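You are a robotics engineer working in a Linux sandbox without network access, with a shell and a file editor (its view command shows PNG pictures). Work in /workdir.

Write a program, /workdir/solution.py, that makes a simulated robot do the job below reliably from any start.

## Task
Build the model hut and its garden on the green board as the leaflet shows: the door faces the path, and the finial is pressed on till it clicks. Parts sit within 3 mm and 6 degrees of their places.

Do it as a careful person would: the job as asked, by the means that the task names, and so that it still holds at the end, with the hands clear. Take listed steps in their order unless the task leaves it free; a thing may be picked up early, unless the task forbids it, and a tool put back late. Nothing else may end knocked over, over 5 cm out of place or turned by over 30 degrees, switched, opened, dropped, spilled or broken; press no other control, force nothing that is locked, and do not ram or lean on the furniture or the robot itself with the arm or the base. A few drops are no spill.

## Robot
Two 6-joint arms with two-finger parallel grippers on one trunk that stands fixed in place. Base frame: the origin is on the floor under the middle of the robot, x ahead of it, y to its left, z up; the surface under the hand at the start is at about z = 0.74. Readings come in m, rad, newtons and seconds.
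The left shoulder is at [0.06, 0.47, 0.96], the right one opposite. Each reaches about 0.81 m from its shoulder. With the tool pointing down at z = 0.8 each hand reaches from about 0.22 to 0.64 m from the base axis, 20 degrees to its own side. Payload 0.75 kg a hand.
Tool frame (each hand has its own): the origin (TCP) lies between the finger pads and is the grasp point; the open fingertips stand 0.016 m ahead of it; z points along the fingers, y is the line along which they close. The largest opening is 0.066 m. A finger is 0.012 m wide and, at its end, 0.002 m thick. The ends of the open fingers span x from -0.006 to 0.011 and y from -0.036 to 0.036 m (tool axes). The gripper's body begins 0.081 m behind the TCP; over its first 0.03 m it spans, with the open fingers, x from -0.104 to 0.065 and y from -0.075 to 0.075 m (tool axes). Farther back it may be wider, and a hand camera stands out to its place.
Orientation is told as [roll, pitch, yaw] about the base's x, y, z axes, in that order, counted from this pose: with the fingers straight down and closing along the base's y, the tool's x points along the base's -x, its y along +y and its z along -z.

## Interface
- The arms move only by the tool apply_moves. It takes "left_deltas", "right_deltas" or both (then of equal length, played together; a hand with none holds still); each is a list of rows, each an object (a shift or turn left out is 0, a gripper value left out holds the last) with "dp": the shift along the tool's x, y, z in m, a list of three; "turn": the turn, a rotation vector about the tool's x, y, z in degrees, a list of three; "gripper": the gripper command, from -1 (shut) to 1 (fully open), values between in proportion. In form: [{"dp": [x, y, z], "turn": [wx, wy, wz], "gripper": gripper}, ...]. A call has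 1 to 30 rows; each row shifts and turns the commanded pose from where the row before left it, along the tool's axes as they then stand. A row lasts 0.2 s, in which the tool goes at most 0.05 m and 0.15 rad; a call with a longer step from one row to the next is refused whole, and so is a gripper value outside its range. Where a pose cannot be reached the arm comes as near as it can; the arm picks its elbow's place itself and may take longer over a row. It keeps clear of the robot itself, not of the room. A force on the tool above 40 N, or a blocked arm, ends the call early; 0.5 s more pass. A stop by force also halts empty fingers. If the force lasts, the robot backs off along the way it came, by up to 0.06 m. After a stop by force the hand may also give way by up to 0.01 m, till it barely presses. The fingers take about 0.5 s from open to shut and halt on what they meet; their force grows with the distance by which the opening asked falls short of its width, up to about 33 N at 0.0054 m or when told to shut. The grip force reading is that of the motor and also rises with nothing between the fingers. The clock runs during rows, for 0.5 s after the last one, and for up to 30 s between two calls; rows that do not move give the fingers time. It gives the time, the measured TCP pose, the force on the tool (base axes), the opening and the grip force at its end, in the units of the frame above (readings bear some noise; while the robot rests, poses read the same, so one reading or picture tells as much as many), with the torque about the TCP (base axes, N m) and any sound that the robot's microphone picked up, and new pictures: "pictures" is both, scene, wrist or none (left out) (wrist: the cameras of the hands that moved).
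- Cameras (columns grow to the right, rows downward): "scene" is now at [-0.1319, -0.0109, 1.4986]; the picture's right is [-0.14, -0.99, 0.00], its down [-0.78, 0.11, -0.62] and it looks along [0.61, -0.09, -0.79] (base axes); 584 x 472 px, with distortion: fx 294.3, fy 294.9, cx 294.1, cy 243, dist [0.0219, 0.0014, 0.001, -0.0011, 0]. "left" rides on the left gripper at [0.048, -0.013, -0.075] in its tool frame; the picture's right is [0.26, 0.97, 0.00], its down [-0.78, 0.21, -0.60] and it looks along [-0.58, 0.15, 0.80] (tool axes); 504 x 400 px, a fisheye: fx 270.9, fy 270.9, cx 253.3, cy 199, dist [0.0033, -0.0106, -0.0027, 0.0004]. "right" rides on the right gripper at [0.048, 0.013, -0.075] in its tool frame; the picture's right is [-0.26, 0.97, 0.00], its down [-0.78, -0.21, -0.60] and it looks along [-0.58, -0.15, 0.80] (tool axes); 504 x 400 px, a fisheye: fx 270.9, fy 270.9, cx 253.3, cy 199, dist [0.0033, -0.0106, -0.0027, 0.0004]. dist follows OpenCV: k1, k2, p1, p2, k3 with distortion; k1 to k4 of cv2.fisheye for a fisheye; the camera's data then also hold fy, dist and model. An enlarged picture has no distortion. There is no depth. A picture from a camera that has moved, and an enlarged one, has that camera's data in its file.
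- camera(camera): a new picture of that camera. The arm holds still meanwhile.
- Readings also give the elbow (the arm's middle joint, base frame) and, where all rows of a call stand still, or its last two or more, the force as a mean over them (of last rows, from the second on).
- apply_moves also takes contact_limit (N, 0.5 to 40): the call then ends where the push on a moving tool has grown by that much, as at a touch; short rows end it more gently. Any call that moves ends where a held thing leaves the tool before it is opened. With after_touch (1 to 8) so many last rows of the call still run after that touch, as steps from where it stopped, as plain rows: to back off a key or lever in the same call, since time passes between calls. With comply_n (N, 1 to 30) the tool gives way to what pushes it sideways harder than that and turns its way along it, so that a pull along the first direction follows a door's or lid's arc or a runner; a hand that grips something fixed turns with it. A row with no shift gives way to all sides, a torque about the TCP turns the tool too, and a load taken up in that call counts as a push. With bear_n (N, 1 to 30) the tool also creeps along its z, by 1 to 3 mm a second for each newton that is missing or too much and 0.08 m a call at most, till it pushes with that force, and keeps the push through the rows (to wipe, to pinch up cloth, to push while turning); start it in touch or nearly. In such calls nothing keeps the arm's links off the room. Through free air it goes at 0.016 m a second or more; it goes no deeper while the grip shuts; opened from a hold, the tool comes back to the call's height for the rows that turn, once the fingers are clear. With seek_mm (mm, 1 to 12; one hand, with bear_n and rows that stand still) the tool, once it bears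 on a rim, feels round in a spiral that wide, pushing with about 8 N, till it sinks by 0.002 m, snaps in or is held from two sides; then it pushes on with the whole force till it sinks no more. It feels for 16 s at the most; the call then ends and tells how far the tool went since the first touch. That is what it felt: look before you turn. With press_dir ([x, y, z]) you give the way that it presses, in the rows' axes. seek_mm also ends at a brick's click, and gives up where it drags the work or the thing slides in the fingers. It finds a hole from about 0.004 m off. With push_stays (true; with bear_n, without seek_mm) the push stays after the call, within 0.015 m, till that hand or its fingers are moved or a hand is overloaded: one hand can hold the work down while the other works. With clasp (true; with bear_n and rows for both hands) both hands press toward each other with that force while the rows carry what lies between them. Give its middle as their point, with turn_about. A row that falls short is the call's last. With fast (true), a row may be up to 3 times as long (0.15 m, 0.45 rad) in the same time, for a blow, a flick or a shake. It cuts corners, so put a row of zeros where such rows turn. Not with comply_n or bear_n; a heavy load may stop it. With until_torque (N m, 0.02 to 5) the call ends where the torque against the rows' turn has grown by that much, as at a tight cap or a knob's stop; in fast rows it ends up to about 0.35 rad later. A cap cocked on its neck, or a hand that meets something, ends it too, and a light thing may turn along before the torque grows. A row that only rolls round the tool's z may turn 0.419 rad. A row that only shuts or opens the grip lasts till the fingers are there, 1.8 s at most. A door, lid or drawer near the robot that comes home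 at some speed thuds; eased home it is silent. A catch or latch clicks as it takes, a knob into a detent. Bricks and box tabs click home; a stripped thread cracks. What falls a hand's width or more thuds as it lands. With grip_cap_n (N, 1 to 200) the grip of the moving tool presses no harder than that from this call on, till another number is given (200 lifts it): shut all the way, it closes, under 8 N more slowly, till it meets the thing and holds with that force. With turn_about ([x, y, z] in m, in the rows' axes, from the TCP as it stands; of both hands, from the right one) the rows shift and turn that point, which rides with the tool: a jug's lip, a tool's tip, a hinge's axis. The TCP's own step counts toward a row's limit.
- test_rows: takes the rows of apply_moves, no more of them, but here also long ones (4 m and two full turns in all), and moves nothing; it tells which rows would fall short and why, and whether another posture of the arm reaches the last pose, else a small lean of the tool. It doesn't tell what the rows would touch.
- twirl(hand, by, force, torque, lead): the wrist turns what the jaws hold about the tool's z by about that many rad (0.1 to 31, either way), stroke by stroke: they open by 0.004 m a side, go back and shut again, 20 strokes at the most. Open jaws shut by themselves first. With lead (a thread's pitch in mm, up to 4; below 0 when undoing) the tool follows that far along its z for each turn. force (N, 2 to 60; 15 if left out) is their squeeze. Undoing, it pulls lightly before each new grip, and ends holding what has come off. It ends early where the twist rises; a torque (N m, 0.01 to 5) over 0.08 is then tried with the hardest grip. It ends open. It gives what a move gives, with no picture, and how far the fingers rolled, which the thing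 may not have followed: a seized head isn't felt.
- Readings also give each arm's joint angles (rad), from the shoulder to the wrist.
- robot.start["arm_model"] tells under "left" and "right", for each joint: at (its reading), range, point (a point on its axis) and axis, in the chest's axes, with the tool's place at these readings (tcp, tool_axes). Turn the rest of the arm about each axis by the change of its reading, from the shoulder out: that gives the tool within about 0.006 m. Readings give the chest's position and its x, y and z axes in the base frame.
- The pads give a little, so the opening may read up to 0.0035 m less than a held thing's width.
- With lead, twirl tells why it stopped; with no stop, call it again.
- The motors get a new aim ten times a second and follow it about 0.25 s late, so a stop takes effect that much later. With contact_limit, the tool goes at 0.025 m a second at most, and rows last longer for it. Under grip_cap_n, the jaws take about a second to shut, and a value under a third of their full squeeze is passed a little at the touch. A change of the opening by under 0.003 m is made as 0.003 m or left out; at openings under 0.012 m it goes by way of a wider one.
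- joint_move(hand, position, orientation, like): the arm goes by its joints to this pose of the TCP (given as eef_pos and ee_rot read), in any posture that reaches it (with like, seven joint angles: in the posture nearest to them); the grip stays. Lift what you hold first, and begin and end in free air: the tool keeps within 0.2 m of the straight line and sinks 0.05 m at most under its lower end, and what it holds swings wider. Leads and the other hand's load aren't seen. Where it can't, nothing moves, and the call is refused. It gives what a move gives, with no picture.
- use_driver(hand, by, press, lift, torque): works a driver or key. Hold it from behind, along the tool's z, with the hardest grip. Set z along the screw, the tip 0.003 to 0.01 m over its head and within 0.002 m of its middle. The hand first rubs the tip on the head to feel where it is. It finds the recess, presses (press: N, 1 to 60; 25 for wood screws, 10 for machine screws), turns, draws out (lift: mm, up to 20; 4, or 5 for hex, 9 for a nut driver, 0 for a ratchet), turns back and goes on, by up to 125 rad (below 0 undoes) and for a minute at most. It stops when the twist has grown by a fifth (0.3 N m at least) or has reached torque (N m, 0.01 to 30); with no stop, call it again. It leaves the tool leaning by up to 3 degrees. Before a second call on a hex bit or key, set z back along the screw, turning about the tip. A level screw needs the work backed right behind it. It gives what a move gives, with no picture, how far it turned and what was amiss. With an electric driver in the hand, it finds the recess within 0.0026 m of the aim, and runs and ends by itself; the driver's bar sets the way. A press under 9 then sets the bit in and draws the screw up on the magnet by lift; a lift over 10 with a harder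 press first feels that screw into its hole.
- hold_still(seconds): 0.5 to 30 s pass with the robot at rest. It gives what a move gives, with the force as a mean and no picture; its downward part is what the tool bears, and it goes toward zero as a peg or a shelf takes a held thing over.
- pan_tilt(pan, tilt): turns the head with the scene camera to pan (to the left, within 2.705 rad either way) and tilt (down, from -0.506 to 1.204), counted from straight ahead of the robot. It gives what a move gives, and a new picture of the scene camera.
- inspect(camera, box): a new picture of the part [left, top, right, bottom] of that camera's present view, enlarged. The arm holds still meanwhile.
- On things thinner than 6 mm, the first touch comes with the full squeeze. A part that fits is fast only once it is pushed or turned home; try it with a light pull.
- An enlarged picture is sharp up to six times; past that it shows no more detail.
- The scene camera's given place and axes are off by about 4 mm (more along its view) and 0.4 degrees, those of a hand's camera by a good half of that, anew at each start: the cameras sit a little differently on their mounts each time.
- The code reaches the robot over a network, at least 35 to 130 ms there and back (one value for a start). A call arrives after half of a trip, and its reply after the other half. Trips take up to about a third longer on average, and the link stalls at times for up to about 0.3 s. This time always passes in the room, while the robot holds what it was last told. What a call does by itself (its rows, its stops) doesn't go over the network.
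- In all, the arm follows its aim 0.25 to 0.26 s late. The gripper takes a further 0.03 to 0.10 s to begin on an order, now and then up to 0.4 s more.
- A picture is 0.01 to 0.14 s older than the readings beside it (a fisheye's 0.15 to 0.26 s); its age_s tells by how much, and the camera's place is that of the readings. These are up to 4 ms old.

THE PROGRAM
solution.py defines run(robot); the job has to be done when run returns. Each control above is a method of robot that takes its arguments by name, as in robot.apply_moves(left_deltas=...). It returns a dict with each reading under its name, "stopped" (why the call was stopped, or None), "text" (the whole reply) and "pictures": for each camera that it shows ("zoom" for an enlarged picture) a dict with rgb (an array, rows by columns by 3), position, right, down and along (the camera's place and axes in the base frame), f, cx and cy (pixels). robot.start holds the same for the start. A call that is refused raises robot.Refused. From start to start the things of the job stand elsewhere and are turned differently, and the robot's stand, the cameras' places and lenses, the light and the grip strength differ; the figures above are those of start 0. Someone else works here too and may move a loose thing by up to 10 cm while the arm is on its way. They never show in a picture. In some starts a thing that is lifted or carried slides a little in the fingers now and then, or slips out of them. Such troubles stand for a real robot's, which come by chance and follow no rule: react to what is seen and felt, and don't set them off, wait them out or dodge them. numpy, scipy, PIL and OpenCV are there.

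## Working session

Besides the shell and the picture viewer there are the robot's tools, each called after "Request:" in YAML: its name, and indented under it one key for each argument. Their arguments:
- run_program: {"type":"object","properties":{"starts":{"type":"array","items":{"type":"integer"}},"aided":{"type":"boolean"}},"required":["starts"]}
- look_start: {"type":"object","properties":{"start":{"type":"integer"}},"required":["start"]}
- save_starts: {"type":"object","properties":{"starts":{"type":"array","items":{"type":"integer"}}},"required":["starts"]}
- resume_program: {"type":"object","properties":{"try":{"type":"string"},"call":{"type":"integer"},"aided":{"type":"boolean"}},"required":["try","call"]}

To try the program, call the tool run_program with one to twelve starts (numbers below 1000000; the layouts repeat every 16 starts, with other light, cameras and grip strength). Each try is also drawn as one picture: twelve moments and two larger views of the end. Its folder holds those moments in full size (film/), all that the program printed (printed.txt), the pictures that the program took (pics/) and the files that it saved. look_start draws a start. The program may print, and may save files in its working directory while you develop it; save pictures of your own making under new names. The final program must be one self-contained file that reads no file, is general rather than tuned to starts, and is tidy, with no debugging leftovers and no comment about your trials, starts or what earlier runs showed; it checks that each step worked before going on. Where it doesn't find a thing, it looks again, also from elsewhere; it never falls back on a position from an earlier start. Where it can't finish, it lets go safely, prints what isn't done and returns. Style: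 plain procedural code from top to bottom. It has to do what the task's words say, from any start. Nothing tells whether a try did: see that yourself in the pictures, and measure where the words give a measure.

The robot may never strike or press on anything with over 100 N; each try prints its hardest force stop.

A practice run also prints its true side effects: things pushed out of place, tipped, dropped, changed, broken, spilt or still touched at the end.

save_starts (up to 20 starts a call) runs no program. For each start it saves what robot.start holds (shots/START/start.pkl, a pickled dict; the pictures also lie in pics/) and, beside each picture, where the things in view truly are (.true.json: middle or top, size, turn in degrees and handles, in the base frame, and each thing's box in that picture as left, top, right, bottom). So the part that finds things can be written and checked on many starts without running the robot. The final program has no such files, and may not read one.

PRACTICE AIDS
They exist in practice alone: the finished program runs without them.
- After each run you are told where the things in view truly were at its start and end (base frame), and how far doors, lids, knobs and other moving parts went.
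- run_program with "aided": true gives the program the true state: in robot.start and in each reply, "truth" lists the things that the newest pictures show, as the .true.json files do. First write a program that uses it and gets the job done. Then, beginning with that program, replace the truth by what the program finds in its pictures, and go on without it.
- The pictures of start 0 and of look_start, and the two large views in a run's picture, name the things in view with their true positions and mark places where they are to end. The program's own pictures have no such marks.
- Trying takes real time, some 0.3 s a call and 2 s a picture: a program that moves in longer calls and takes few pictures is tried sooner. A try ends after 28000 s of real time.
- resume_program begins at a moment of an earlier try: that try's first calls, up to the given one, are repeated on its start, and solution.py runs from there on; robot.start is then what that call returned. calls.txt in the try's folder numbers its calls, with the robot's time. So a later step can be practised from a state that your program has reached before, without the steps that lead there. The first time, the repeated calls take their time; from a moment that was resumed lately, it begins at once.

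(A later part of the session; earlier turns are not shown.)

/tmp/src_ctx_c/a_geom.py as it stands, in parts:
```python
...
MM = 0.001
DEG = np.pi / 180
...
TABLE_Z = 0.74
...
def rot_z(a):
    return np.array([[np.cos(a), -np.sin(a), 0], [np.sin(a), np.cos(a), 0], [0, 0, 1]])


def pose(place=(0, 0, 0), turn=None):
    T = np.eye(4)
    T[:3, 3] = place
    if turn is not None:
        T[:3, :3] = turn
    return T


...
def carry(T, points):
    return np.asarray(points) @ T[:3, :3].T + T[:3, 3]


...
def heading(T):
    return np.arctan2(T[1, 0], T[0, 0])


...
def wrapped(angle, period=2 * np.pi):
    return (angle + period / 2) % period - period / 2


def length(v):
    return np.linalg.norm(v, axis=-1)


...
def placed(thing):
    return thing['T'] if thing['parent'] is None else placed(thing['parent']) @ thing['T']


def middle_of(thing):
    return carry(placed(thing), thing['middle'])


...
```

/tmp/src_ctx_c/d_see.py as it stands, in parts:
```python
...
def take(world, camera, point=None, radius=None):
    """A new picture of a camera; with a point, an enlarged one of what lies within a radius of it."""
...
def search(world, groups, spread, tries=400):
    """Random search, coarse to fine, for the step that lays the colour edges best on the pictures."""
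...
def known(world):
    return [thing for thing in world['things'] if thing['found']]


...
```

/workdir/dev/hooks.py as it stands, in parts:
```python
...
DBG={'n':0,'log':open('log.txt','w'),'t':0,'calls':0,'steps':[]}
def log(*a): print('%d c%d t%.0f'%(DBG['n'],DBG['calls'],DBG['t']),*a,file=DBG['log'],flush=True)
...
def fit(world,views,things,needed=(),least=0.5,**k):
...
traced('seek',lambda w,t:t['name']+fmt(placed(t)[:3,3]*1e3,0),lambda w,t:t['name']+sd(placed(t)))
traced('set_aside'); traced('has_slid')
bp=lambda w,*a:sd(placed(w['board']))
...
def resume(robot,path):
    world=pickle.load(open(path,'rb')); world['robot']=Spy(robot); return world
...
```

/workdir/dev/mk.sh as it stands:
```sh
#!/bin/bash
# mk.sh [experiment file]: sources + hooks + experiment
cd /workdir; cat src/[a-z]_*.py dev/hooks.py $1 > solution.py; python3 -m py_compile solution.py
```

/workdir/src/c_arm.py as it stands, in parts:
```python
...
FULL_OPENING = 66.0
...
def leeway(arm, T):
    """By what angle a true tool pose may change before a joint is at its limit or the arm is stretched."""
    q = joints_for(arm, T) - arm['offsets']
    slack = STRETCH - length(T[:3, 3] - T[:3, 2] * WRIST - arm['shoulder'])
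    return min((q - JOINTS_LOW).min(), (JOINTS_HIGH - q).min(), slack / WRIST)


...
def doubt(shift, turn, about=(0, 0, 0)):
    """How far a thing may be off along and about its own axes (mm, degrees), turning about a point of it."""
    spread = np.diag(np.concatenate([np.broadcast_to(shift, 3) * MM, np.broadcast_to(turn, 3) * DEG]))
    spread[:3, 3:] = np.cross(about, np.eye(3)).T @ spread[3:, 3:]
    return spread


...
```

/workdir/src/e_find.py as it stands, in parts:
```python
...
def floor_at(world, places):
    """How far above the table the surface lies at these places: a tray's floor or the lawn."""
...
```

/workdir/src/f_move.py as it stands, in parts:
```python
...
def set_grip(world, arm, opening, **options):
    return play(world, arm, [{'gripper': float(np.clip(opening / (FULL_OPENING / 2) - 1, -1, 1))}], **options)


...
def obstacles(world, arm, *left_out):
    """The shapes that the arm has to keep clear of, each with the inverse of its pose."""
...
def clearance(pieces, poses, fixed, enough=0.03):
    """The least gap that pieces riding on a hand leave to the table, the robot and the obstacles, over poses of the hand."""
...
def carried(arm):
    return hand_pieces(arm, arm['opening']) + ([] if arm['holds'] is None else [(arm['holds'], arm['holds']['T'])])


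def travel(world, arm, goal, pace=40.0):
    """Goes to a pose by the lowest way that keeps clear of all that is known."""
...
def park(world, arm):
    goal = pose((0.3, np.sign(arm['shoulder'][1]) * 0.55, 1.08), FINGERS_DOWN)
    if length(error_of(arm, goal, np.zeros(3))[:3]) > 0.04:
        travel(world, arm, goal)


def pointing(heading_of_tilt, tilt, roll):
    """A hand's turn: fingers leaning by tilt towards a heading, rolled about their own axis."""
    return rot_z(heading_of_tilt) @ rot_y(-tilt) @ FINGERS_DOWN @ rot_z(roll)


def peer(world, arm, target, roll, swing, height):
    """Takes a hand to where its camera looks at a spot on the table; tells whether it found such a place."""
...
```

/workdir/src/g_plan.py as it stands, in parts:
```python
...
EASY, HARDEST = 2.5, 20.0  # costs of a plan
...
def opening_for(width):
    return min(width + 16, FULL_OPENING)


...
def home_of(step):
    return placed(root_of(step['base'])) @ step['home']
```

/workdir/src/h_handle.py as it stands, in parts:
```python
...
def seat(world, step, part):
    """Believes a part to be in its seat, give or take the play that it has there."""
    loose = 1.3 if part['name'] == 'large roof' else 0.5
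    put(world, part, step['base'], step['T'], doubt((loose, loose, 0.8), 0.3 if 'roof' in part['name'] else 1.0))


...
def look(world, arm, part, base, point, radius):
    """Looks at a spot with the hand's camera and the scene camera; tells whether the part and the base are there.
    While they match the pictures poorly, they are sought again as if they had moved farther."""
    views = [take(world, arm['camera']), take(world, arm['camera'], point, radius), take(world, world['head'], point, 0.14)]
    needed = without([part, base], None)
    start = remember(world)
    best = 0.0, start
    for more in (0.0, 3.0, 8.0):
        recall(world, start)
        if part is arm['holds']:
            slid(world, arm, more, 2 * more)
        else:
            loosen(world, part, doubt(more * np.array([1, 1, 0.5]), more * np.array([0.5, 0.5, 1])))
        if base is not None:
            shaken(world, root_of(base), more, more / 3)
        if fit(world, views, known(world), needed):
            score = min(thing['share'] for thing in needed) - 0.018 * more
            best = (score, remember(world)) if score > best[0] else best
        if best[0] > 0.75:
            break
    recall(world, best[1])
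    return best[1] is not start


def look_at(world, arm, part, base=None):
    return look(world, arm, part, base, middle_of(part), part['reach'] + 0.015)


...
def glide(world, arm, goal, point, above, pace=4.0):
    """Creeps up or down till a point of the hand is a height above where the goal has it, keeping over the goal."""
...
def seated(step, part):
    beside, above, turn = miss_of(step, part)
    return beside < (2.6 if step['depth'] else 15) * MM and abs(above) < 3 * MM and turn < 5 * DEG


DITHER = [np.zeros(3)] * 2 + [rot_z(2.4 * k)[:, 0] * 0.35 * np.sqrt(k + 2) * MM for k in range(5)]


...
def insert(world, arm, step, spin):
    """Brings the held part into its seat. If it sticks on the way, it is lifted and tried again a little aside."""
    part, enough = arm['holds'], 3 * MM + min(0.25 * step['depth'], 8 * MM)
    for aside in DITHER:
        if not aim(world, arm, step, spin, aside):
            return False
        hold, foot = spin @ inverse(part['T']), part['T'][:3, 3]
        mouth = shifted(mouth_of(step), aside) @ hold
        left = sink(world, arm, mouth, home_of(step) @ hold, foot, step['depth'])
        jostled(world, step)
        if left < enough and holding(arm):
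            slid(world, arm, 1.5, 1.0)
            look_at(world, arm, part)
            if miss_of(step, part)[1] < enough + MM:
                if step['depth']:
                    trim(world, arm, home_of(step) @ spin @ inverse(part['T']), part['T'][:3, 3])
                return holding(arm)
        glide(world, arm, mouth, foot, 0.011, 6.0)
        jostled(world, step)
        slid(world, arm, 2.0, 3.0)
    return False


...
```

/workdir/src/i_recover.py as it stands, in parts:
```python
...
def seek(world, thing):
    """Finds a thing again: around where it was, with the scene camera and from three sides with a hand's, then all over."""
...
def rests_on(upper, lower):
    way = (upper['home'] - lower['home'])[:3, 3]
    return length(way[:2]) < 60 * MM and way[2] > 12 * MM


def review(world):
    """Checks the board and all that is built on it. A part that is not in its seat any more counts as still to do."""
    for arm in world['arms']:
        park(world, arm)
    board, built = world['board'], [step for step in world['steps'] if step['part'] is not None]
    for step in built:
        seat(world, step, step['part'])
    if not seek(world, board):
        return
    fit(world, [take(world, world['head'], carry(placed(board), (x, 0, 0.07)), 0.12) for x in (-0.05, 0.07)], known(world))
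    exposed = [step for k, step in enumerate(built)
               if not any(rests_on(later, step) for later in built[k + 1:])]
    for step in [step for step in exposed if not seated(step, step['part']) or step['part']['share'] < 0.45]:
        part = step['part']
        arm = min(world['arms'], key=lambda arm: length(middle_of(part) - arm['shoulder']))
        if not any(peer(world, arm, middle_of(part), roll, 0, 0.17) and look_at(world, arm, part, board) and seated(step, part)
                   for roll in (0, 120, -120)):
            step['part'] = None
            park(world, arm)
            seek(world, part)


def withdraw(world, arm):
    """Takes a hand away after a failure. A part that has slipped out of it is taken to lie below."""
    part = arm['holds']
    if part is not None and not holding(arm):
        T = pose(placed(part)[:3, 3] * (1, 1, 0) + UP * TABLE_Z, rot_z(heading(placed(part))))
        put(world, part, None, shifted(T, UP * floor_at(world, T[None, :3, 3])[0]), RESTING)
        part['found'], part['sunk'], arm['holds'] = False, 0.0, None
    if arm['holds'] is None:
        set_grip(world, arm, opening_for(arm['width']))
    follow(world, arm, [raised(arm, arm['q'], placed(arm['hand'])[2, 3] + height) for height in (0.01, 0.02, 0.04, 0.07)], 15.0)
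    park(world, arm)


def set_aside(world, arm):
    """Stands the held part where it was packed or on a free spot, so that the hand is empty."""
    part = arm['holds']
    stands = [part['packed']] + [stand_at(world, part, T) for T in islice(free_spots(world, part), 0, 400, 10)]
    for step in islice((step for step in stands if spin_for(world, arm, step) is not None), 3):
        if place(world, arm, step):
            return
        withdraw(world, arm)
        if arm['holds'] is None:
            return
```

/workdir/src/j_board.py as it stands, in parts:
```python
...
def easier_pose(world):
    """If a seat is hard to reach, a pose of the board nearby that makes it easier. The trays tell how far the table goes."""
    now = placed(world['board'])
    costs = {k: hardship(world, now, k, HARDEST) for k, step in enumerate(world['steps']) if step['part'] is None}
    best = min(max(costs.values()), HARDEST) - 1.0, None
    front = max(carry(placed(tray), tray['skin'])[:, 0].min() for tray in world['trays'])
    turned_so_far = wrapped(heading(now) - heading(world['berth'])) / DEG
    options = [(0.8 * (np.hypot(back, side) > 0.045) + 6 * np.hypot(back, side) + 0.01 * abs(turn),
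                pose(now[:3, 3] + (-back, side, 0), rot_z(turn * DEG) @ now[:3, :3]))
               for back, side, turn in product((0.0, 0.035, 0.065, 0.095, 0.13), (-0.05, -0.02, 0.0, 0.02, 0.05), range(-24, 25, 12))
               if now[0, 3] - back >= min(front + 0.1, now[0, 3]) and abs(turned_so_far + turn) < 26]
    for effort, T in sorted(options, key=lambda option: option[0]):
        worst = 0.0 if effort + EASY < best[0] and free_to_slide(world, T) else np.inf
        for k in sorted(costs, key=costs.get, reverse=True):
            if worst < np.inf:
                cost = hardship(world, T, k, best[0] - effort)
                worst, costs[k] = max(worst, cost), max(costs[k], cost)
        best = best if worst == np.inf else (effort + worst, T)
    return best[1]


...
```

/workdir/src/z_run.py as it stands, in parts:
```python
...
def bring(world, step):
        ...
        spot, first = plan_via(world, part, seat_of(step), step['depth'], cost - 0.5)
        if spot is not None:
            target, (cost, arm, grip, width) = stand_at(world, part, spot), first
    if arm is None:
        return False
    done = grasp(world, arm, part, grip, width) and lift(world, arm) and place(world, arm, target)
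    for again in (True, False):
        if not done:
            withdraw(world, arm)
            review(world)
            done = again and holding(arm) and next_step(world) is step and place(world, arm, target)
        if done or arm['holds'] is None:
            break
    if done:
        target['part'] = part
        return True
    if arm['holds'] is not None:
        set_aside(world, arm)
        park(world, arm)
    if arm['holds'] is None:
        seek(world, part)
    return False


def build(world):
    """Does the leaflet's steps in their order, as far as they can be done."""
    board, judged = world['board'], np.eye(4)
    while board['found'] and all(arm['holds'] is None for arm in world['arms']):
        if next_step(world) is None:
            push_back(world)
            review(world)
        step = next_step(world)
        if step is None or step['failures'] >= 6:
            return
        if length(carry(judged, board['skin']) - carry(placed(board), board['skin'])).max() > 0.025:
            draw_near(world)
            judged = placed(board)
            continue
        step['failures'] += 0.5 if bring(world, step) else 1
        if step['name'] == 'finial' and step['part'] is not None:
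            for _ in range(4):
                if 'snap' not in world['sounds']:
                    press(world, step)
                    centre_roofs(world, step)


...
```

View /workdir/dev/m.png

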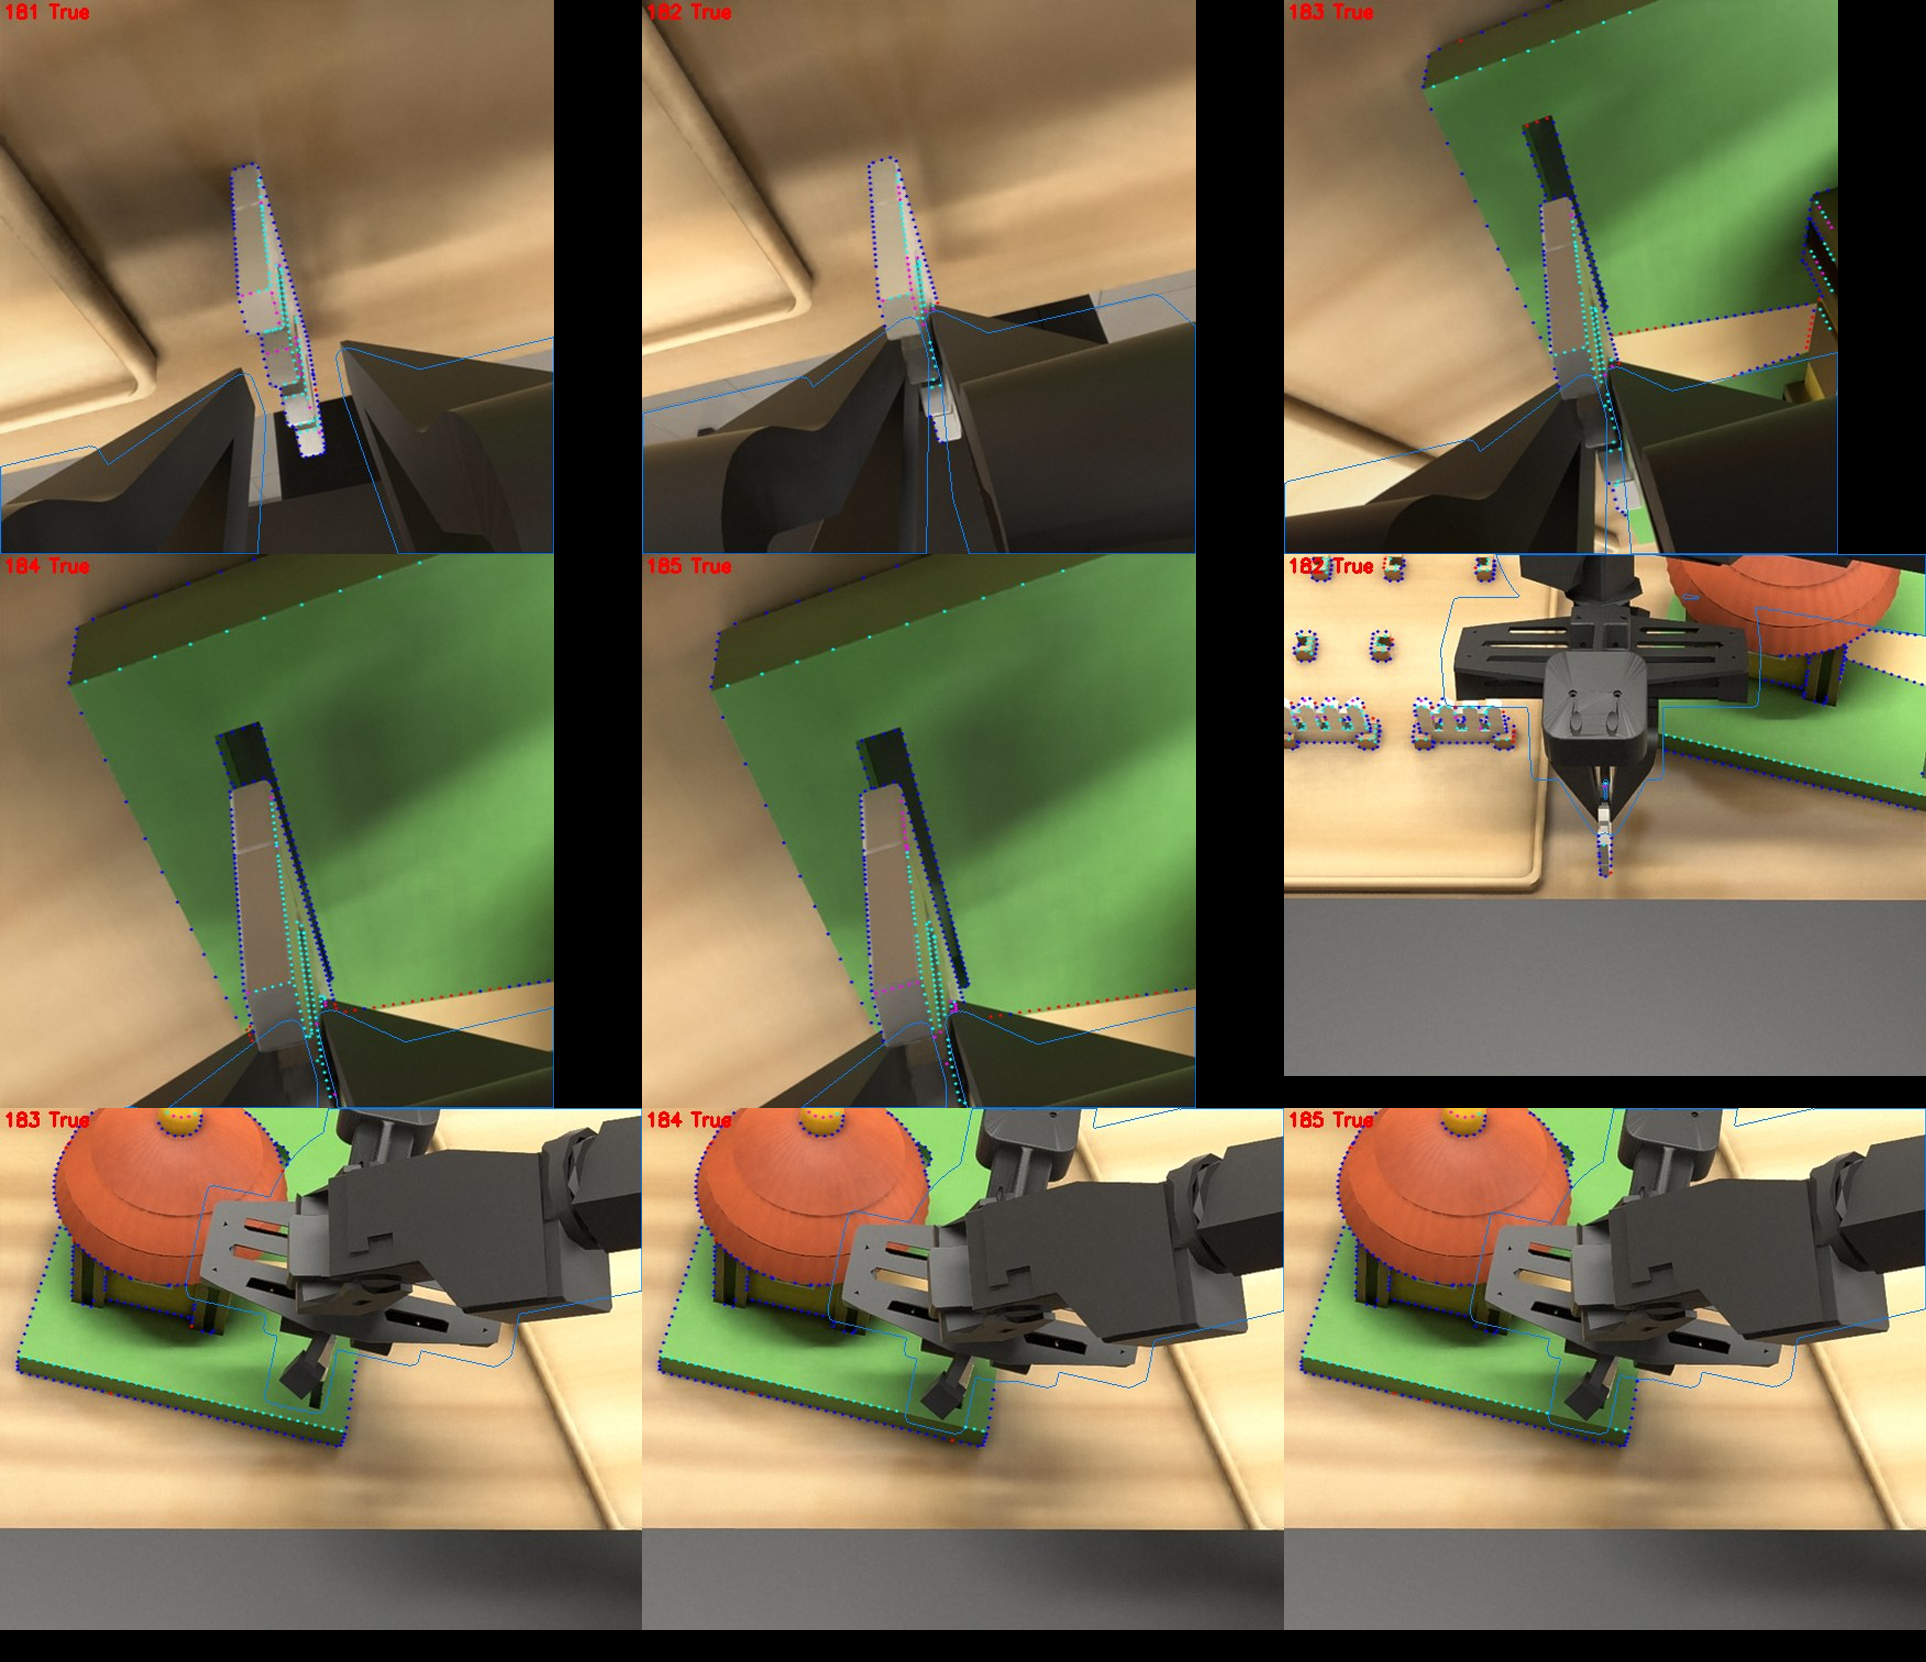

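```bash
cd /workdir; cat > dev/a13.py <<'E'
import glob,re,sys,collections
import numpy as np
np.set_printoptions(suppress=True,precision=1,linewidth=200)
D=collections.defaultdict(list)
for d in sorted(glob.glob('runs/02[2-9]_*')+glob.glob('runs/03*_*')):
    if len(sys.argv)>1 and d[5:8]<sys.argv[1]: continue
    try: L=open(d+'/log.txt').read().split('\n')
    except: continue
    on=False
    for l in L:
        m=re.search(r'> grasp (\w+) (.*) tilt (\S+)',l)
        if m: tilt=m.group(3); name=m.group(2)
        m=re.search(r'< grasp True w(\S+)',l)
        if m: w=float(m.group(1)); on=True; S=np.zeros(6); lefts=[]; via=False
        if 'place' in l and 'via' in l: via=True
        m=re.search(r'fit .* True \S+ [a-z ]+ (\d\.\d\d)/\d+ \[(.*?)\]\[(.*?)\]',l)
        if m and on and not lefts: S+=np.array((m.group(2)+' '+m.group(3)).split(),float)
        m=re.search(r'< sink (\S+)',l)
        if m and on: lefts.append(round(float(m.group(1))*1e3,1))
        if '< place' in l and on:
            on=False
            if not via: D[name.split()[-1]+(' w%d'%(52 if w>30 else 6) if 'fence' in name else '')].append((d[5:],tilt,S,len(lefts)))
for k,v in D.items():
    S=np.array([x[2] for x in v]); print(k,len(v),'median abs',np.median(np.abs(S),0),'median z %.1f'%np.median(S[:,2]))
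for k in ('fence w6','fence w52'):
    print(k,' '.join('%s:%s%s'%(x[1],x[2][[0,2,4] if k=='fence w6' else [1,2,3]],'*'*(x[3]-1)) for x in sorted(D[k],key=lambda x:float(x[1]))))
E
python3 dev/a13.py
```

```text
post 104 median abs [0.5 0.5 0.3 0.2 0.3 0.1] median z -0.1
wall 104 median abs [0.9 0.3 0.4 0.1 0.3 0.1] median z 0.1
roof 80 median abs [0.6 0.8 0.5 0.3 0.3 0.1] median z 0.1
finial 26 median abs [0.4 0.6 0.6 1.1 0.2 0.1] median z 0.4
trunk 27 median abs [0.8 0.3 0.4 0.2 0.2 0.1] median z 0.0
crown 53 median abs [1.  0.7 0.8 0.4 0.3 0. ] median z 0.4
fence w52 39 median abs [0.3 0.8 0.2 0.1 0.1 0.1] median z 0.0
fence w6 39 median abs [0.7 0.3 0.3 0.1 0.2 0.1] median z -0.1
barrel 25 median abs [0.6 0.3 0.3 0.2 0.1 0.1] median z -0.1
fence w6 -42:[ 2.  -0.2  0. ] -42:[ 1.8 -0.4 -2.4] -24:[-1.5 -2.   1.1]* -24:[-0.9 -0.7 -0.1]* -24:[-0.6 -0.3  0. ] -24:[0.3 0.1 0. ] -24:[-0.6  0.  -0.1] -24:[-0.6  0.3  0. ] -24:[ 1.1 -5.2  0.2] -24:[-0.8 -0.3 -0.2] -24:[-0.8  0.   0.2] -24:[-0.8  0.2  0. ]* -24:[-1.1 -0.5  0.2] -24:[-0.4  0.1  0. ] -24:[-1.   0.7  0. ] -24:[-0.7 -0.2  0.2] -24:[-0.9 -0.6  0. ] -24:[ 2.3 -1.1 -0.2]* -24:[ 1.5 -1.3 -0.1] -24:[0.5 0.6 0.2] -24:[-2.  -5.2  2. ]* -24:[ 0.8 -0.4  0.2] -24:[-0.6  0.5 -0.1] -18:[ 0.2 -0.2  0.1] -18:[-1.5 -0.3  3.3] -18:[-0.8  1.3  0. ] -12:[0.4 0.  0. ] -12:[-0.5 -0.1  0.3] -12:[-0.7  0.   0.2] -12:[-0.6  0.   0.3] -12:[ 0.6 -0.4 -0.5] -12:[-0.4  0.2  0.2] -12:[-0.3  0.1  0.1] -12:[0.2 0.7 0.2] -12:[-0.5  0.5  0.4] -12:[-0.8 -4.3  0.4] -6:[-0.8  1.8  0.6] -6:[0.3 0.2 0.3] -6:[ 0.  -0.1  0.5]
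fence w52 -24:[0.2 0.3 0.1] -24:[-2.2  0.1 -0.2] -24:[-2.1 -0.3 -0.1] -24:[-0.8 -3.6  0.2] -24:[-1.6  0.1 -0.2]* -24:[-0.3  0.2  0.1] -24:[0.5 0.  0.2] -24:[ 0.8  0.7 -0.1] -24:[-0.5  0.1  0.1] -18:[-0.8 -2.3 -1.5] -18:[-1.3  0.   0.3] -18:[-0.1 -0.2  0.1] -18:[ 2.   0.  -0.1] -18:[0.3 0.4 0. ] -18:[ 0.1  0.5 -0.1] -18:[0.5 0.5 0.1] -18:[0.6 0.  0. ] -18:[-0.5  0.1 -0.5] -18:[-0.6  0.   0.5] -18:[ 1.   0.3 -0.2]* -18:[ 2.7  0.2 -0.2] -18:[-2.1 -5.  -1.8] -18:[-0.8 -4.5  0.3]* -12:[ 1.1 -0.3  0.1] -12:[ 1.   0.2 -0.4] -12:[ 0.  -0.3 -0.3] -12:[ 1.8  0.1 -0.2] -12:[ 1.5 -0.5  0. ] -12:[ 0.4 -3.6 -0.1] 12:[ 0.3 -0.6 -0.1] 12:[-0.  -0.1  0.1] 12:[ 0.1 -0.2 -0.1] 18:[ 0.9 -0.2 -0.1] 18:[2.4 0.  0.1] 18:[0.3 0.6 0. ] 18:[ 0.9 -0.5  0. ] 18:[0.8 0.2 0.1] 18:[ 0.8  0.4 -0.1]* 24:[ 1.2  0.2 -0.1]
```

```bash
cd /workdir; cp -r src /tmp/src_ctx_d; python3 - <<'E'
p='src/h_handle.py'; s=open(p).read()
s=s.replace('''doubt(more * np.array([1, 1, 0.5]), more * np.array([0.5, 0.5, 1])))''','''doubt(more * np.array([1, 1, 0.5]), more))''')
s=s.replace('''DITHER = [np.zeros(3)] * 2 + [rot_z(2.4 * k)[:, 0] * 0.35 * np.sqrt(k + 2) * MM for k in range(5)]
''','''# Where a part is tried, in mm along and across the hand camera's line of sight; along it the pictures tell least.
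DITHER = [(0.0, 0.0), (0.0, 0.0), (1.0, 0.4), (-1.0, 0.4), (0.0, -0.7), (1.9, -0.2), (-1.9, -0.2)]
''')
s=s.replace('''    part, enough = arm['holds'], 3 * MM + min(0.25 * step['depth'], 8 * MM)
    for aside in DITHER:
        if not aim''','''    part, enough = arm['holds'], 2.2 * MM + min(0.2 * step['depth'], 8 * MM)
    for along, across in DITHER:
        aside = rot_z(heading(placed(arm['hand']))) @ (along * MM, across * MM, 0)
        if not aim''')
open(p,'w').write(s)

p='src/i_recover.py'; s=open(p).read()
a=s.index('def review(world)'); b=s.index('def withdraw')
s=s[:a]+'''def sits_well(world, step):
    """Looks at a built-in part from close by, at its broad side if a hand gets there."""
    part = step['part']
    for arm, side in product(sorted(world['arms'], key=lambda arm: length(middle_of(part) - arm['shoulder'])), (90, -90, 0)):
        away = np.arctan2(*(middle_of(part) - arm['shoulder'])[1::-1])
        if peer(world, arm, middle_of(part), wrapped(away - heading(home_of(step)) - side * DEG) / DEG, 0, 0.17):
            seat(world, step, part)
            if look_at(world, arm, part, world['board']):
                return seated(step, part)
    return False


def review(world):
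    """Checks the board and all that is built on it, from close by where in doubt and at the end.
    A part that is not in its seat any more counts as still to do."""
    for arm in world['arms']:
        park(world, arm)
    board, built = world['board'], [step for step in world['steps'] if step['part'] is not None]
    for step in built:
        seat(world, step, step['part'])
    if not seek(world, board):
        return
    fit(world, [take(world, world['head'], carry(placed(board), (x, 0, 0.07)), 0.12) for x in (-0.05, 0.07)], known(world))
    exposed = [step for k, step in enumerate(built) if not any(rests_on(later, step) for later in built[k + 1:])]
    doubtful = [step for step in exposed
                if len(built) == len(world['steps']) or not seated(step, step['part']) or step['part']['share'] < 0.45]
    for step in doubtful:
        if not sits_well(world, step):
            part, step['part'] = step['part'], None
            for arm in world['arms']:
                park(world, arm)
            seek(world, part)


'''+s[b:]
s=s.replace('''        withdraw(world, arm)
        if arm['holds'] is None:
            return
''','''        withdraw(world, arm)
        if arm['holds'] is None:
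            return
    lay_down(world, arm)
''')
s=s.replace('''def set_aside(world, arm):''','''def lay_down(world, arm):
    """Lowers the held part, whichever way up it is, onto the clearest spot within easy reach, and lets go."""
    part, options = arm['holds'], []
    for x, y in np.mgrid[0.3:0.5:0.03, -0.45:0.46:0.03].reshape(2, -1).T:
        T = pose((x, y, 0), pointing(np.arctan2(*((x, y) - arm['shoulder'][:2])[::-1]), 10 * DEG, 0))
        lowest = min(carry(T @ at, piece['skin'])[:, 2].min() for piece, at in carried(arm))
        T[2, 3] = TABLE_Z + floor_at(world, T[None, :3, 3])[0] + 0.02 - lowest
        if leeway(arm, T) > 0.05 and x > min(carry(placed(tray), tray['skin'])[:, 0].min() for tray in world['trays']) + 0.06:
            options.append((clearance(carried(arm), [T], obstacles(world, arm)), T))
    T = max(options, key=lambda option: option[0])[1]
    travel(world, arm, T)
    glide(world, arm, T, np.zeros(3), -0.02, 3.0)
    set_grip(world, arm, FULL_OPENING)
    withdraw(world, arm)


def set_aside(world, arm):''')
open(p,'w').write(s)

p='src/j_board.py'; s=open(p).read()
s=s.replace("best = min(max(costs.values()), HARDEST) - 1.0, None","best = min(max(costs.values()), HARDEST) - (4.0 if world['drawn'] else 1.0), None")
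open(p,'w').write(s)

p='src/z_run.py'; s=open(p).read()
a=s.index("    if done:\n        target['part']"); b=s.index('def build')
s=s[:a]+'''    if done:
        step['part'] = part if target is step else None
        return True
    if arm['holds'] is not None:
        set_aside(world, arm)
        park(world, arm)
    seek(world, part)
    return False


'''+s[b:]
s=s.replace("while board['found'] and all(arm['holds'] is None for arm in world['arms']):","while board['found']:")
open(p,'w').write(s)
E
sed -i "s/^traced('set_aside'); traced('has_slid')/traced('set_aside'); traced('has_slid'); traced('lay_down'); traced('sits_well',lambda w,s:s['name'],lambda w,s:fmt(np.array(miss_of(s,s['part']))\/(MM,MM,DEG)))/" dev/hooks.py
ls runs/026_start73/w*.pkl runs/026_start95/w*.pkl | tr '\n' ' '; ls dev/e*.py | tail -3; cat $(ls -t dev/e*.py | head -1)
```

```text
runs/026_start73/w1000.pkl runs/026_start73/w1043.pkl runs/026_start73/w106.pkl runs/026_start73/w1127.pkl runs/026_start73/w1174.pkl runs/026_start73/w1225.pkl runs/026_start73/w1280.pkl runs/026_start73/w1322.pkl runs/026_start73/w150.pkl runs/026_start73/w194.pkl runs/026_start73/w235.pkl runs/026_start73/w277.pkl runs/026_start73/w368.pkl runs/026_start73/w416.pkl runs/026_start73/w479.pkl runs/026_start73/w548.pkl runs/026_start73/w59.pkl runs/026_start73/w616.pkl runs/026_start73/w664.pkl runs/026_start73/w710.pkl runs/026_start73/w760.pkl runs/026_start73/w836.pkl runs/026_start73/w893.pkl runs/026_start73/w948.pkl runs/026_start95/w1042.pkl runs/026_start95/w1084.pkl runs/026_start95/w1139.pkl runs/026_start95/w1185.pkl runs/026_start95/w1231.pkl runs/026_start95/w1276.pkl runs/026_start95/w132.pkl runs/026_start95/w1326.pkl runs/026_start95/w1608.pkl runs/026_start95/w1686.pkl runs/026_start95/w1762.pkl runs/026_start95/w179.pkl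 runs/026_start95/w1840.pkl runs/026_start95/w1917.pkl runs/026_start95/w1994.pkl runs/026_start95/w227.pkl runs/026_start95/w271.pkl runs/026_start95/w318.pkl runs/026_start95/w382.pkl runs/026_start95/w448.pkl runs/026_start95/w518.pkl runs/026_start95/w589.pkl runs/026_start95/w647.pkl runs/026_start95/w699.pkl runs/026_start95/w746.pkl runs/026_start95/w817.pkl runs/026_start95/w864.pkl runs/026_start95/w912.pkl runs/026_start95/w930.pkl runs/026_start95/w978.pkl dev/e7.py
dev/e8.py
dev/e9.py

def _run(robot):
    world = make_world(robot); arm = world['arms'][0]
    for a in world['arms']: park(world, a)
    out=[]
    for y,z,yaw,tilt in product((0.0,0.12,0.3),(0.765,0.85),(0,90,180),(-20,0,25,45)):
        T0=pose((0.45,y,z), pointing(0,tilt*DEG,yaw*DEG)) if tilt else pose((0.45,y,z), pointing(0,0,yaw*DEG))
        if yaw==180: T0=pose((0.45,y,z), pointing(0,tilt*DEG,-165*DEG))
        s=step_of(inverse(tool_at(arm,arm['q']+arm['lead']))@T0)
        rows=[{'dp':s[:3].tolist(),'turn':np.degrees(s[3:]).tolist()}]+[{'dp':(T0[:3,:3].T@(-0.0125,0,0)).tolist()}]*29
        t=robot.test_rows(left_deltas=rows)['text']
        log(y,z,yaw,tilt,t.replace('\n',' | ')[:400]); out.append((T0,t))
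    pickle.dump(out,open('probe.pkl','wb'))
```

```bash
cd /workdir; python3 - <<'E'
p='src/z_run.py'; s=open(p).read()
s=s.replace("step['part'] = part if target is step else None","target['part'] = part")
open(p,'w').write(s)
p='src/i_recover.py'; s=open(p).read()
s=s.replace("    set_grip(world, arm, FULL_OPENING)\n    withdraw","    set_grip(world, arm, opening_for(arm['width']))\n    withdraw")
open(p,'w').write(s)
E
cat > dev/res.sh <<'E'
#!/bin/bash
# res.sh try call [extra python run before build]
cd /workdir; cat > dev/e_res.py <<F

def _run(robot):
    world=resume(robot.r,'/workdir/runs/$1/w$2.pkl'); DBG['world']=world
    $3
    build(world)
    for arm in world['arms']: park(world,arm)
    print([s['name'] for s in world['steps'] if s['part'] is None])
F
dev/mk.sh dev/e_res.py
E
chmod +x dev/res.sh; dev/res.sh 026_start73 1322
```

```text
(no output)
```

Request:
resume_program:
  try: "026_start73"
  call: 1322

```text
start 73: the program ran to its end; ended at 2165 s after 154 calls; force stops 0; side effects: none; picture: runs/027_start73/film.png
truly, at the start (base frame, m): green garden board middle [0.423, -0.109, 0.75], turned -15.0 degrees; grooved corner post middle [0.52, 0.295, 0.784], turned -90.0 degrees; grooved corner post middle [0.52, 0.235, 0.784], turned -90.0 degrees; grooved corner post middle [0.52, 0.175, 0.784], turned -90.0 degrees; grooved corner post middle [0.52, 0.115, 0.784], turned -90.0 degrees; plain wall panel middle [0.455, 0.15, 0.779], turned -90.0 degrees; window wall panel middle [0.39, 0.26, 0.779], turned -90.0 degrees; window wall panel middle [0.455, 0.26, 0.779], turned -90.0 degrees; door wall panel middle [0.39, 0.15, 0.779], turned -90.0 degrees; large roof tier middle [0.479, -0.353, 0.765],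 turned -80.0 degrees; medium roof tier middle [0.316, -0.377, 0.761], turned -80.0 degrees; small roof tier middle [0.307, -0.516, 0.763], turned -80.0 degrees; tree trunk middle [0.548, -0.482, 0.791], turned -80.0 degrees; wide tree crown middle [0.417, -0.507, 0.756], turned -80.0 degrees; small tree crown middle [0.492, -0.492, 0.758], turned -80.0 degrees; rain barrel middle [0.27, 0.26, 0.765], turned -90.0 degrees
truly, at the end (base frame, m): green garden board middle [0.423, -0.109, 0.75], turned -15.0 degrees; grooved corner post middle [0.351, -0.098, 0.79], turned -15.0 degrees; grooved corner post middle [0.37, -0.024, 0.79], turned -15.0 degrees; grooved corner post middle [0.424, -0.117, 0.79], turned -104.0 degrees; grooved corner post middle [0.444, -0.044, 0.79], turned -105.0 degrees; plain wall panel middle [0.408, -0.034, 0.795], turned -14.0 degrees; window wall panel middle [0.361, -0.062, 0.795], turned -105.0 degrees; window wall panel middle [0.434, -0.08, 0.795], turned 74.0 degrees; door wall panel middle [0.387, -0.108, 0.795], turned -14.0 degrees; large roof tier middle [0.397, -0.071, 0.843], turned -90.0 degrees; medium roof tier middle [0.397, -0.071, 0.867], turned -30.0 degrees; small roof tier middle [0.397, -0.072, 0.889], turned 134.0 degrees; wide tree crown middle [0.524, -0.082, 0.817], turned -90.0 degrees; small tree crown middle [0.523, -0.082, 0.843], turned 15.0 degrees; rain barrel middle [0.481, -0.147, 0.771], turned -149.0 degrees; picket fence middle [0.314, -0.162, 0.771], turned -15.0 degrees
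[]
```

```bash
cd /workdir; grep -v " cr \|line_up" runs/027_start73/log.txt | cut -c1-200 | sed -n '12,75p'
```

```text
4 c26 t2010 fit ['r', 'r', 's'] True 0.9s barrel 0.97/110 [0.2 -0.3 -0.7][0.0 -0.1 0.0] board 0.90/742 [-0.1 0.1 0.0][-0.0 -0.0 0.0] |
5 c30 t2014 fit ['r', 'r', 's'] True 0.6s barrel 0.94/114 [-0.1 -0.2 -0.2][-0.1 -0.0 0.0] board 0.92/607 [0.0 -0.0 0.0][-0.0 -0.0 -0.0] |
5 c30 t2014 > sink [-2.8 0.9 10.0][-0.3 0.6 -0.2]
5 c41 t2033 < sink 0.0023 [0.7 -0.8 -7.7][-0.3 0.6 0.0]
6 c44 t2033 fit ['r', 'r', 's'] True 0.9s barrel 0.90/67 [-0.4 0.0 0.1][0.0 0.2 0.0] |
7 c49 t2039 fit ['r', 'r', 's'] True 1.0s barrel 0.97/109 [-0.1 -0.1 0.3][0.1 -0.3 0.0] board 0.89/783 [0.1 0.1 0.0][-0.0 -0.0 0.0] |
7 c49 t2039 < place True [0.2 0.3 0.4]
7 c49 t2039 > push_back [423.4 -109.2 740.0][-0.1 -0.0 -15.0]
7 c49 t2039 < push_back None [423.4 -109.2 740.0][-0.1 -0.0 -15.0]
7 c49 t2039 > review 
7 c50 t2046 > seek board[423 -109 740]
8 c51 t2046 fit ['s'] True 0.5s board 0.93/420 [-0.1 -0.0 0.0][0.0 -0.0 0.0] |
8 c51 t2046 < seek True board[423.2 -109.2 740.0][-0.1 -0.0 -15.0]
9 c53 t2046 fit ['s', 's'] True 0.6s  |
9 c53 t2046 > sits_well finial
10 c57 t2051 fit ['r', 'r', 's'] True 0.8s finial 0.80/145 [-0.8 -0.2 0.4][0.2 0.0 -0.0] board 0.84/776 [0.0 -0.0 0.0][-0.0 0.0 0.0] |
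10 c57 t2051 < sits_well True [0.9 0.4 0.3]
10 c57 t2051 > sits_well small crown
11 c61 t2055 fit ['r', 'r', 's'] True 0.8s small crown 0.81/189 [-0.8 0.1 1.0][0.1 -0.5 0.0] board 0.86/762 [0.0 0.0 0.0][0.0 -0.0 0.0] |
11 c61 t2055 < sits_well True [0.7 0.9 0.3]
11 c61 t2055 > sits_well fence
12 c65 t2059 fit ['r', 'r', 's'] False 0.8s fence 0.29/229 [0.0 0.0 0.0][0.0 0.0 0.0] board 0.68/898 [0.0 0.0 0.0][0.0 0.0 0.0] | fence=0.29/229
13 c65 t2059 fit ['r', 'r', 's'] True 1.1s fence 0.92/248 [4.8 0.2 4.3][-2.2 -12.0 0.8] board 0.85/921 [-0.0 0.0 0.0][-0.0 0.0 -0.0] |
13 c65 t2059 < sits_well False [4.8 4.3 12.2]
13 c66 t2065 > seek fence[318 -164 754]
14 c67 t2065 fit ['s'] True 0.3s fence 0.81/34 [0.1 -2.1 -0.1][-0.2 -0.0 -0.5] |
14 c67 t2065 < seek True fence[318.0 -165.9 754.3][-3.9 -11.7 -14.7]
14 c67 t2065 > sits_well fence
15 c71 t2069 fit ['r', 'r', 's'] True 0.8s fence 0.89/225 [-0.4 0.0 0.3][-0.0 0.1 -0.0] board 0.89/972 [-0.0 -0.0 0.0][-0.0 -0.0 -0.0] |
15 c71 t2069 < sits_well True [0.4 0.3 0.1]
15 c71 t2069 > sits_well fence
16 c75 t2072 fit ['r', 'r', 's'] True 0.7s fence 0.92/201 [0.4 0.1 0.2][-0.2 0.6 0.4] board 0.90/797 [0.0 -0.0 0.0][-0.0 -0.0 0.0] |
16 c75 t2072 < sits_well True [0.4 0.2 0.6]
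16 c75 t2072 > sits_well barrel
17 c79 t2075 fit ['r', 'r', 's'] True 0.8s barrel 0.94/111 [-0.2 0.0 0.3][-0.1 -0.2 0.0] board 0.91/815 [-0.0 -0.0 -0.0][-0.0 -0.0 0.0] |
17 c79 t2075 < sits_well True [0.2 0.3 0.2]
17 c79 t2075 < review None ['fence']
17 c79 t2075 DUMP fence
17 c79 t2075 > grasp right fence tilt -12
18 c84 t2082 fit ['r', 'r', 's'] True 1.0s fence 0.85/163 [-0.2 0.3 0.7][0.2 -0.1 -0.1] |
19 c88 t2086 fit ['r', 'r', 's'] True 0.8s fence 0.84/196 [0.0 0.1 0.2][0.2 -0.1 0.0] |
19 c92 t2094 < grasp True w50.9 [-0.5 0.0 -0.2][-0.0 -0.1 0.0]
19 c92 t2094 > lift 
20 c100 t2103 fit ['r', 'r', 's'] True 1.2s fence 0.89/208 [0.2 0.6 -0.5][1.5 -0.0 -0.0] |
20 c100 t2103 < lift True 
20 c100 t2103 > place fence
21 c104 t2106 fit ['r', 'r', 's'] True 1.1s fence 0.91/227 [-0.1 0.2 0.1][0.4 -0.0 -0.0] board 0.86/632 [-0.0 0.1 0.0][-0.0 -0.0 0.0] |
22 c108 t2110 fit ['r', 'r', 's'] True 0.7s fence 0.94/264 [-0.2 0.1 0.1][-0.3 -0.0 0.1] board 0.86/573 [0.1 -0.1 0.0][-0.0 -0.0 -0.0] |
22 c108 t2110 > sink [0.8 -0.1 11.4][0.0 0.1 0.1]
22 c117 t2126 < sink 0.0015 [0.5 -0.3 -8.5][-0.6 0.7 0.3]
23 c120 t2126 fit ['r', 'r', 's'] True 0.8s fence 0.89/159 [0.1 -0.3 0.0][-0.2 0.0 -0.0] |
24 c125 t2132 fit ['r', 'r', 's'] True 0.9s fence 0.93/154 [0.2 0.1 -0.1][-0.2 0.2 0.2] board 0.84/755 [0.0 0.1 0.0][-0.0 0.0 0.0] |
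24 c125 t2132 < place True [0.1 -0.1 0.3]
24 c125 t2132 > push_back [423.3 -109.1 740.0][-0.1 -0.0 -14.9]
24 c125 t2132 < push_back None [423.3 -109.1 740.0][-0.1 -0.0 -14.9]
24 c125 t2132 > review 
24 c126 t2138 > seek board[423 -109 740]
25 c127 t2138 fit ['s'] True 0.4s board 0.94/417 [-0.1 -0.1 -0.0][0.0 0.0 -0.1] |
25 c127 t2138 < seek True board[423.2 -109.2 740.0][-0.1 -0.0 -15.0]
26 c129 t2138 fit ['s', 's'] True 0.5s  |
26 c129 t2138 > sits_well finial
27 c133 t2143 fit ['r', 'r', 's'] True 0.7s finial 0.77/142 [-0.7 -0.2 0.2][0.2 0.1 0.0] board 0.87/828 [0.0 -0.0 -0.0][-0.0 0.0 0.0] |
27 c133 t2143 < sits_well True [0.8 0.1 0.3]
27 c133 t2143 > sits_well small crown
```

```bash
cd /workdir; dev/res.sh 026_start95 1326
```

```text
(no output)
```

Request:
resume_program:
  try: "026_start95"
  call: 1326

```text
start 95: the program ran to its end; ended at 2319 s after 155 calls; force stops 0; side effects: none; picture: runs/028_start95/film.png
truly, at the start (base frame, m): green garden board middle [0.521, 0.098, 0.75], turned 11.0 degrees; grooved corner post middle [0.62, 0.495, 0.784], turned -90.0 degrees; grooved corner post middle [0.62, 0.435, 0.784], turned -90.0 degrees; grooved corner post middle [0.62, 0.375, 0.784], turned -90.0 degrees; grooved corner post middle [0.62, 0.315, 0.784], turned -90.0 degrees; plain wall panel middle [0.555, 0.35, 0.779], turned -90.0 degrees; window wall panel middle [0.49, 0.46, 0.779], turned -90.0 degrees; window wall panel middle [0.555, 0.46, 0.779], turned -90.0 degrees; door wall panel middle [0.49, 0.35, 0.779], turned -90.0 degrees; large roof tier middle [0.595, -0.156, 0.765], turned -93.0 degrees; medium roof tier middle [0.431, -0.141, 0.761], turned -93.0 degrees; small roof tier middle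 [0.39, -0.275, 0.763], turned -93.0 degrees; tree trunk middle [0.632, -0.298, 0.791], turned -93.0 degrees; wide tree crown middle [0.499, -0.292, 0.756], turned -93.0 degrees; small tree crown middle [0.575, -0.295, 0.758], turned -93.0 degrees; rain barrel middle [0.37, 0.46, 0.765], turned -90.0 degrees
truly, at the end (base frame, m): green garden board middle [0.498, 0.092, 0.75], turned -13.0 degrees; grooved corner post middle [0.425, 0.101, 0.79], turned 77.0 degrees; grooved corner post middle [0.443, 0.175, 0.79], turned 77.0 degrees; grooved corner post middle [0.5, 0.083, 0.79], turned 76.0 degrees; window wall panel middle [0.434, 0.137, 0.795], turned -104.0 degrees; door wall panel middle [0.461, 0.092, 0.795], turned -13.0 degrees; large roof tier middle [0.471, 0.131, 0.843], turned -121.0 degrees; medium roof tier middle [0.471, 0.13, 0.867], turned -166.0 degrees; small roof tier middle [0.471, 0.129, 0.889], turned -166.0 degrees; tree trunk middle [0.597, 0.122, 0.797], turned 90.0 degrees; wide tree crown middle [0.597, 0.122, 0.817], turned 58.0 degrees; small tree crown middle [0.597, 0.121, 0.843], turned -103.0 degrees; rain barrel middle [0.557, 0.055, 0.771], turned -180.0 degrees; picket fence middle [0.39, 0.035, 0.771], turned 167.0 degrees; picket fence middle [0.503, 0.008, 0.771], turned -13.0 degrees; picket fence middle [0.569, -0.008, 0.771], turned -13.0 degrees
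[]
```

```bash
cd /workdir; grep -v " cr \|line_up\| fit " runs/028_start95/log.txt | cut -c1-200 | head -60
```

```text
0 c0 t0 > draw_near [454.7 107.8 740.0][-0.1 0.1 -12.4]
0 c0 t0 < draw_near None [454.7 107.8 740.0][-0.1 0.1 -12.4]
0 c0 t0 DUMP barrel
0 c0 t0 > grasp left barrel tilt -6
2 c14 t2087 < grasp True w24.5 [-0.6 0.0 -0.5][0.0 -0.3 0.0]
2 c14 t2087 > lift 
3 c20 t2092 < lift True 
3 c20 t2092 > place barrel via
5 c30 t2106 > sink [0.8 -1.9 11.3][-0.3 -0.2 -0.4]
5 c34 t2114 < sink 0.0002 [-0.1 0.5 0.2][-0.3 -0.1 -0.5]
7 c42 t2119 < place True [0.3 0.1 0.1]
7 c42 t2119 DUMP barrel
7 c42 t2119 > grasp right barrel tilt -48
9 c59 t2156 < grasp True w24.5 [0.2 0.0 -0.3][-0.0 -0.2 0.0]
9 c59 t2156 > lift 
10 c64 t2160 < lift True 
10 c64 t2160 > place barrel
12 c72 t2169 > sink [-1.5 -0.0 7.0][-0.1 0.1 0.1]
12 c94 t2205 < sink 0.0034 [-0.3 0.6 -6.6][-0.4 0.3 0.3]
14 c103 t2212 < place True [0.1 0.2 0.0]
14 c103 t2212 DUMP push
14 c103 t2212 > push_back [454.6 107.8 740.0][-0.1 0.1 -12.4]
14 c107 t2225 > slide left[509.9 105.7 739.9][-0.1 0.1 -12.4]
14 c111 t2236 < slide None [504.1 101.9 740.0][0.0 0.0 -12.9][-6.4 -1.9 2.0]
14 c112 t2238 > withdraw 
14 c115 t2248 < withdraw None 
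14 c115 t2248 > seek board[504 102 740]
20 c124 t2267 < seek True board[501.0 99.1 740.0][-0.0 0.0 -12.8]
20 c124 t2267 < push_back None [501.0 99.1 740.0][-0.0 0.0 -12.8]
20 c124 t2267 > review 
20 c125 t2271 > seek board[501 99 740]
21 c126 t2271 < seek True board[500.6 98.2 740.0][-0.0 0.0 -12.7]
22 c128 t2271 > sits_well finial
23 c132 t2279 < sits_well True [1.1 -0.1 0.4]
23 c132 t2279 > sits_well small crown
24 c136 t2282 < sits_well True [0.8 0.7 0.4]
24 c136 t2282 > sits_well fence
25 c140 t2286 < sits_well True [0.5 0.1 0.5]
25 c140 t2286 > sits_well fence
26 c144 t2289 < sits_well True [0.5 -0.2 0.4]
26 c144 t2289 > sits_well fence
27 c149 t2301 < sits_well True [0.4 0.1 0.1]
27 c149 t2301 > sits_well barrel
28 c154 t2312 < sits_well True [0.5 -0.0 0.8]
28 c154 t2312 < review None []
28 c155 t2319 END po[0.2 0.0 0.3] po[0.1 -0.0 0.4] po[0.3 -0.0 0.8] po[0.0 -0.0 0.0] do[0.2 0.1 0.1] wi[0.0 -0.0 0.0] wi[0.0 0.0 0.4] pl[0.0 -0.0 0.0] la[2.4 0.9 0.1] me[1.8 0.6 0.2] sm[1.2 0.6 0.3] f
```

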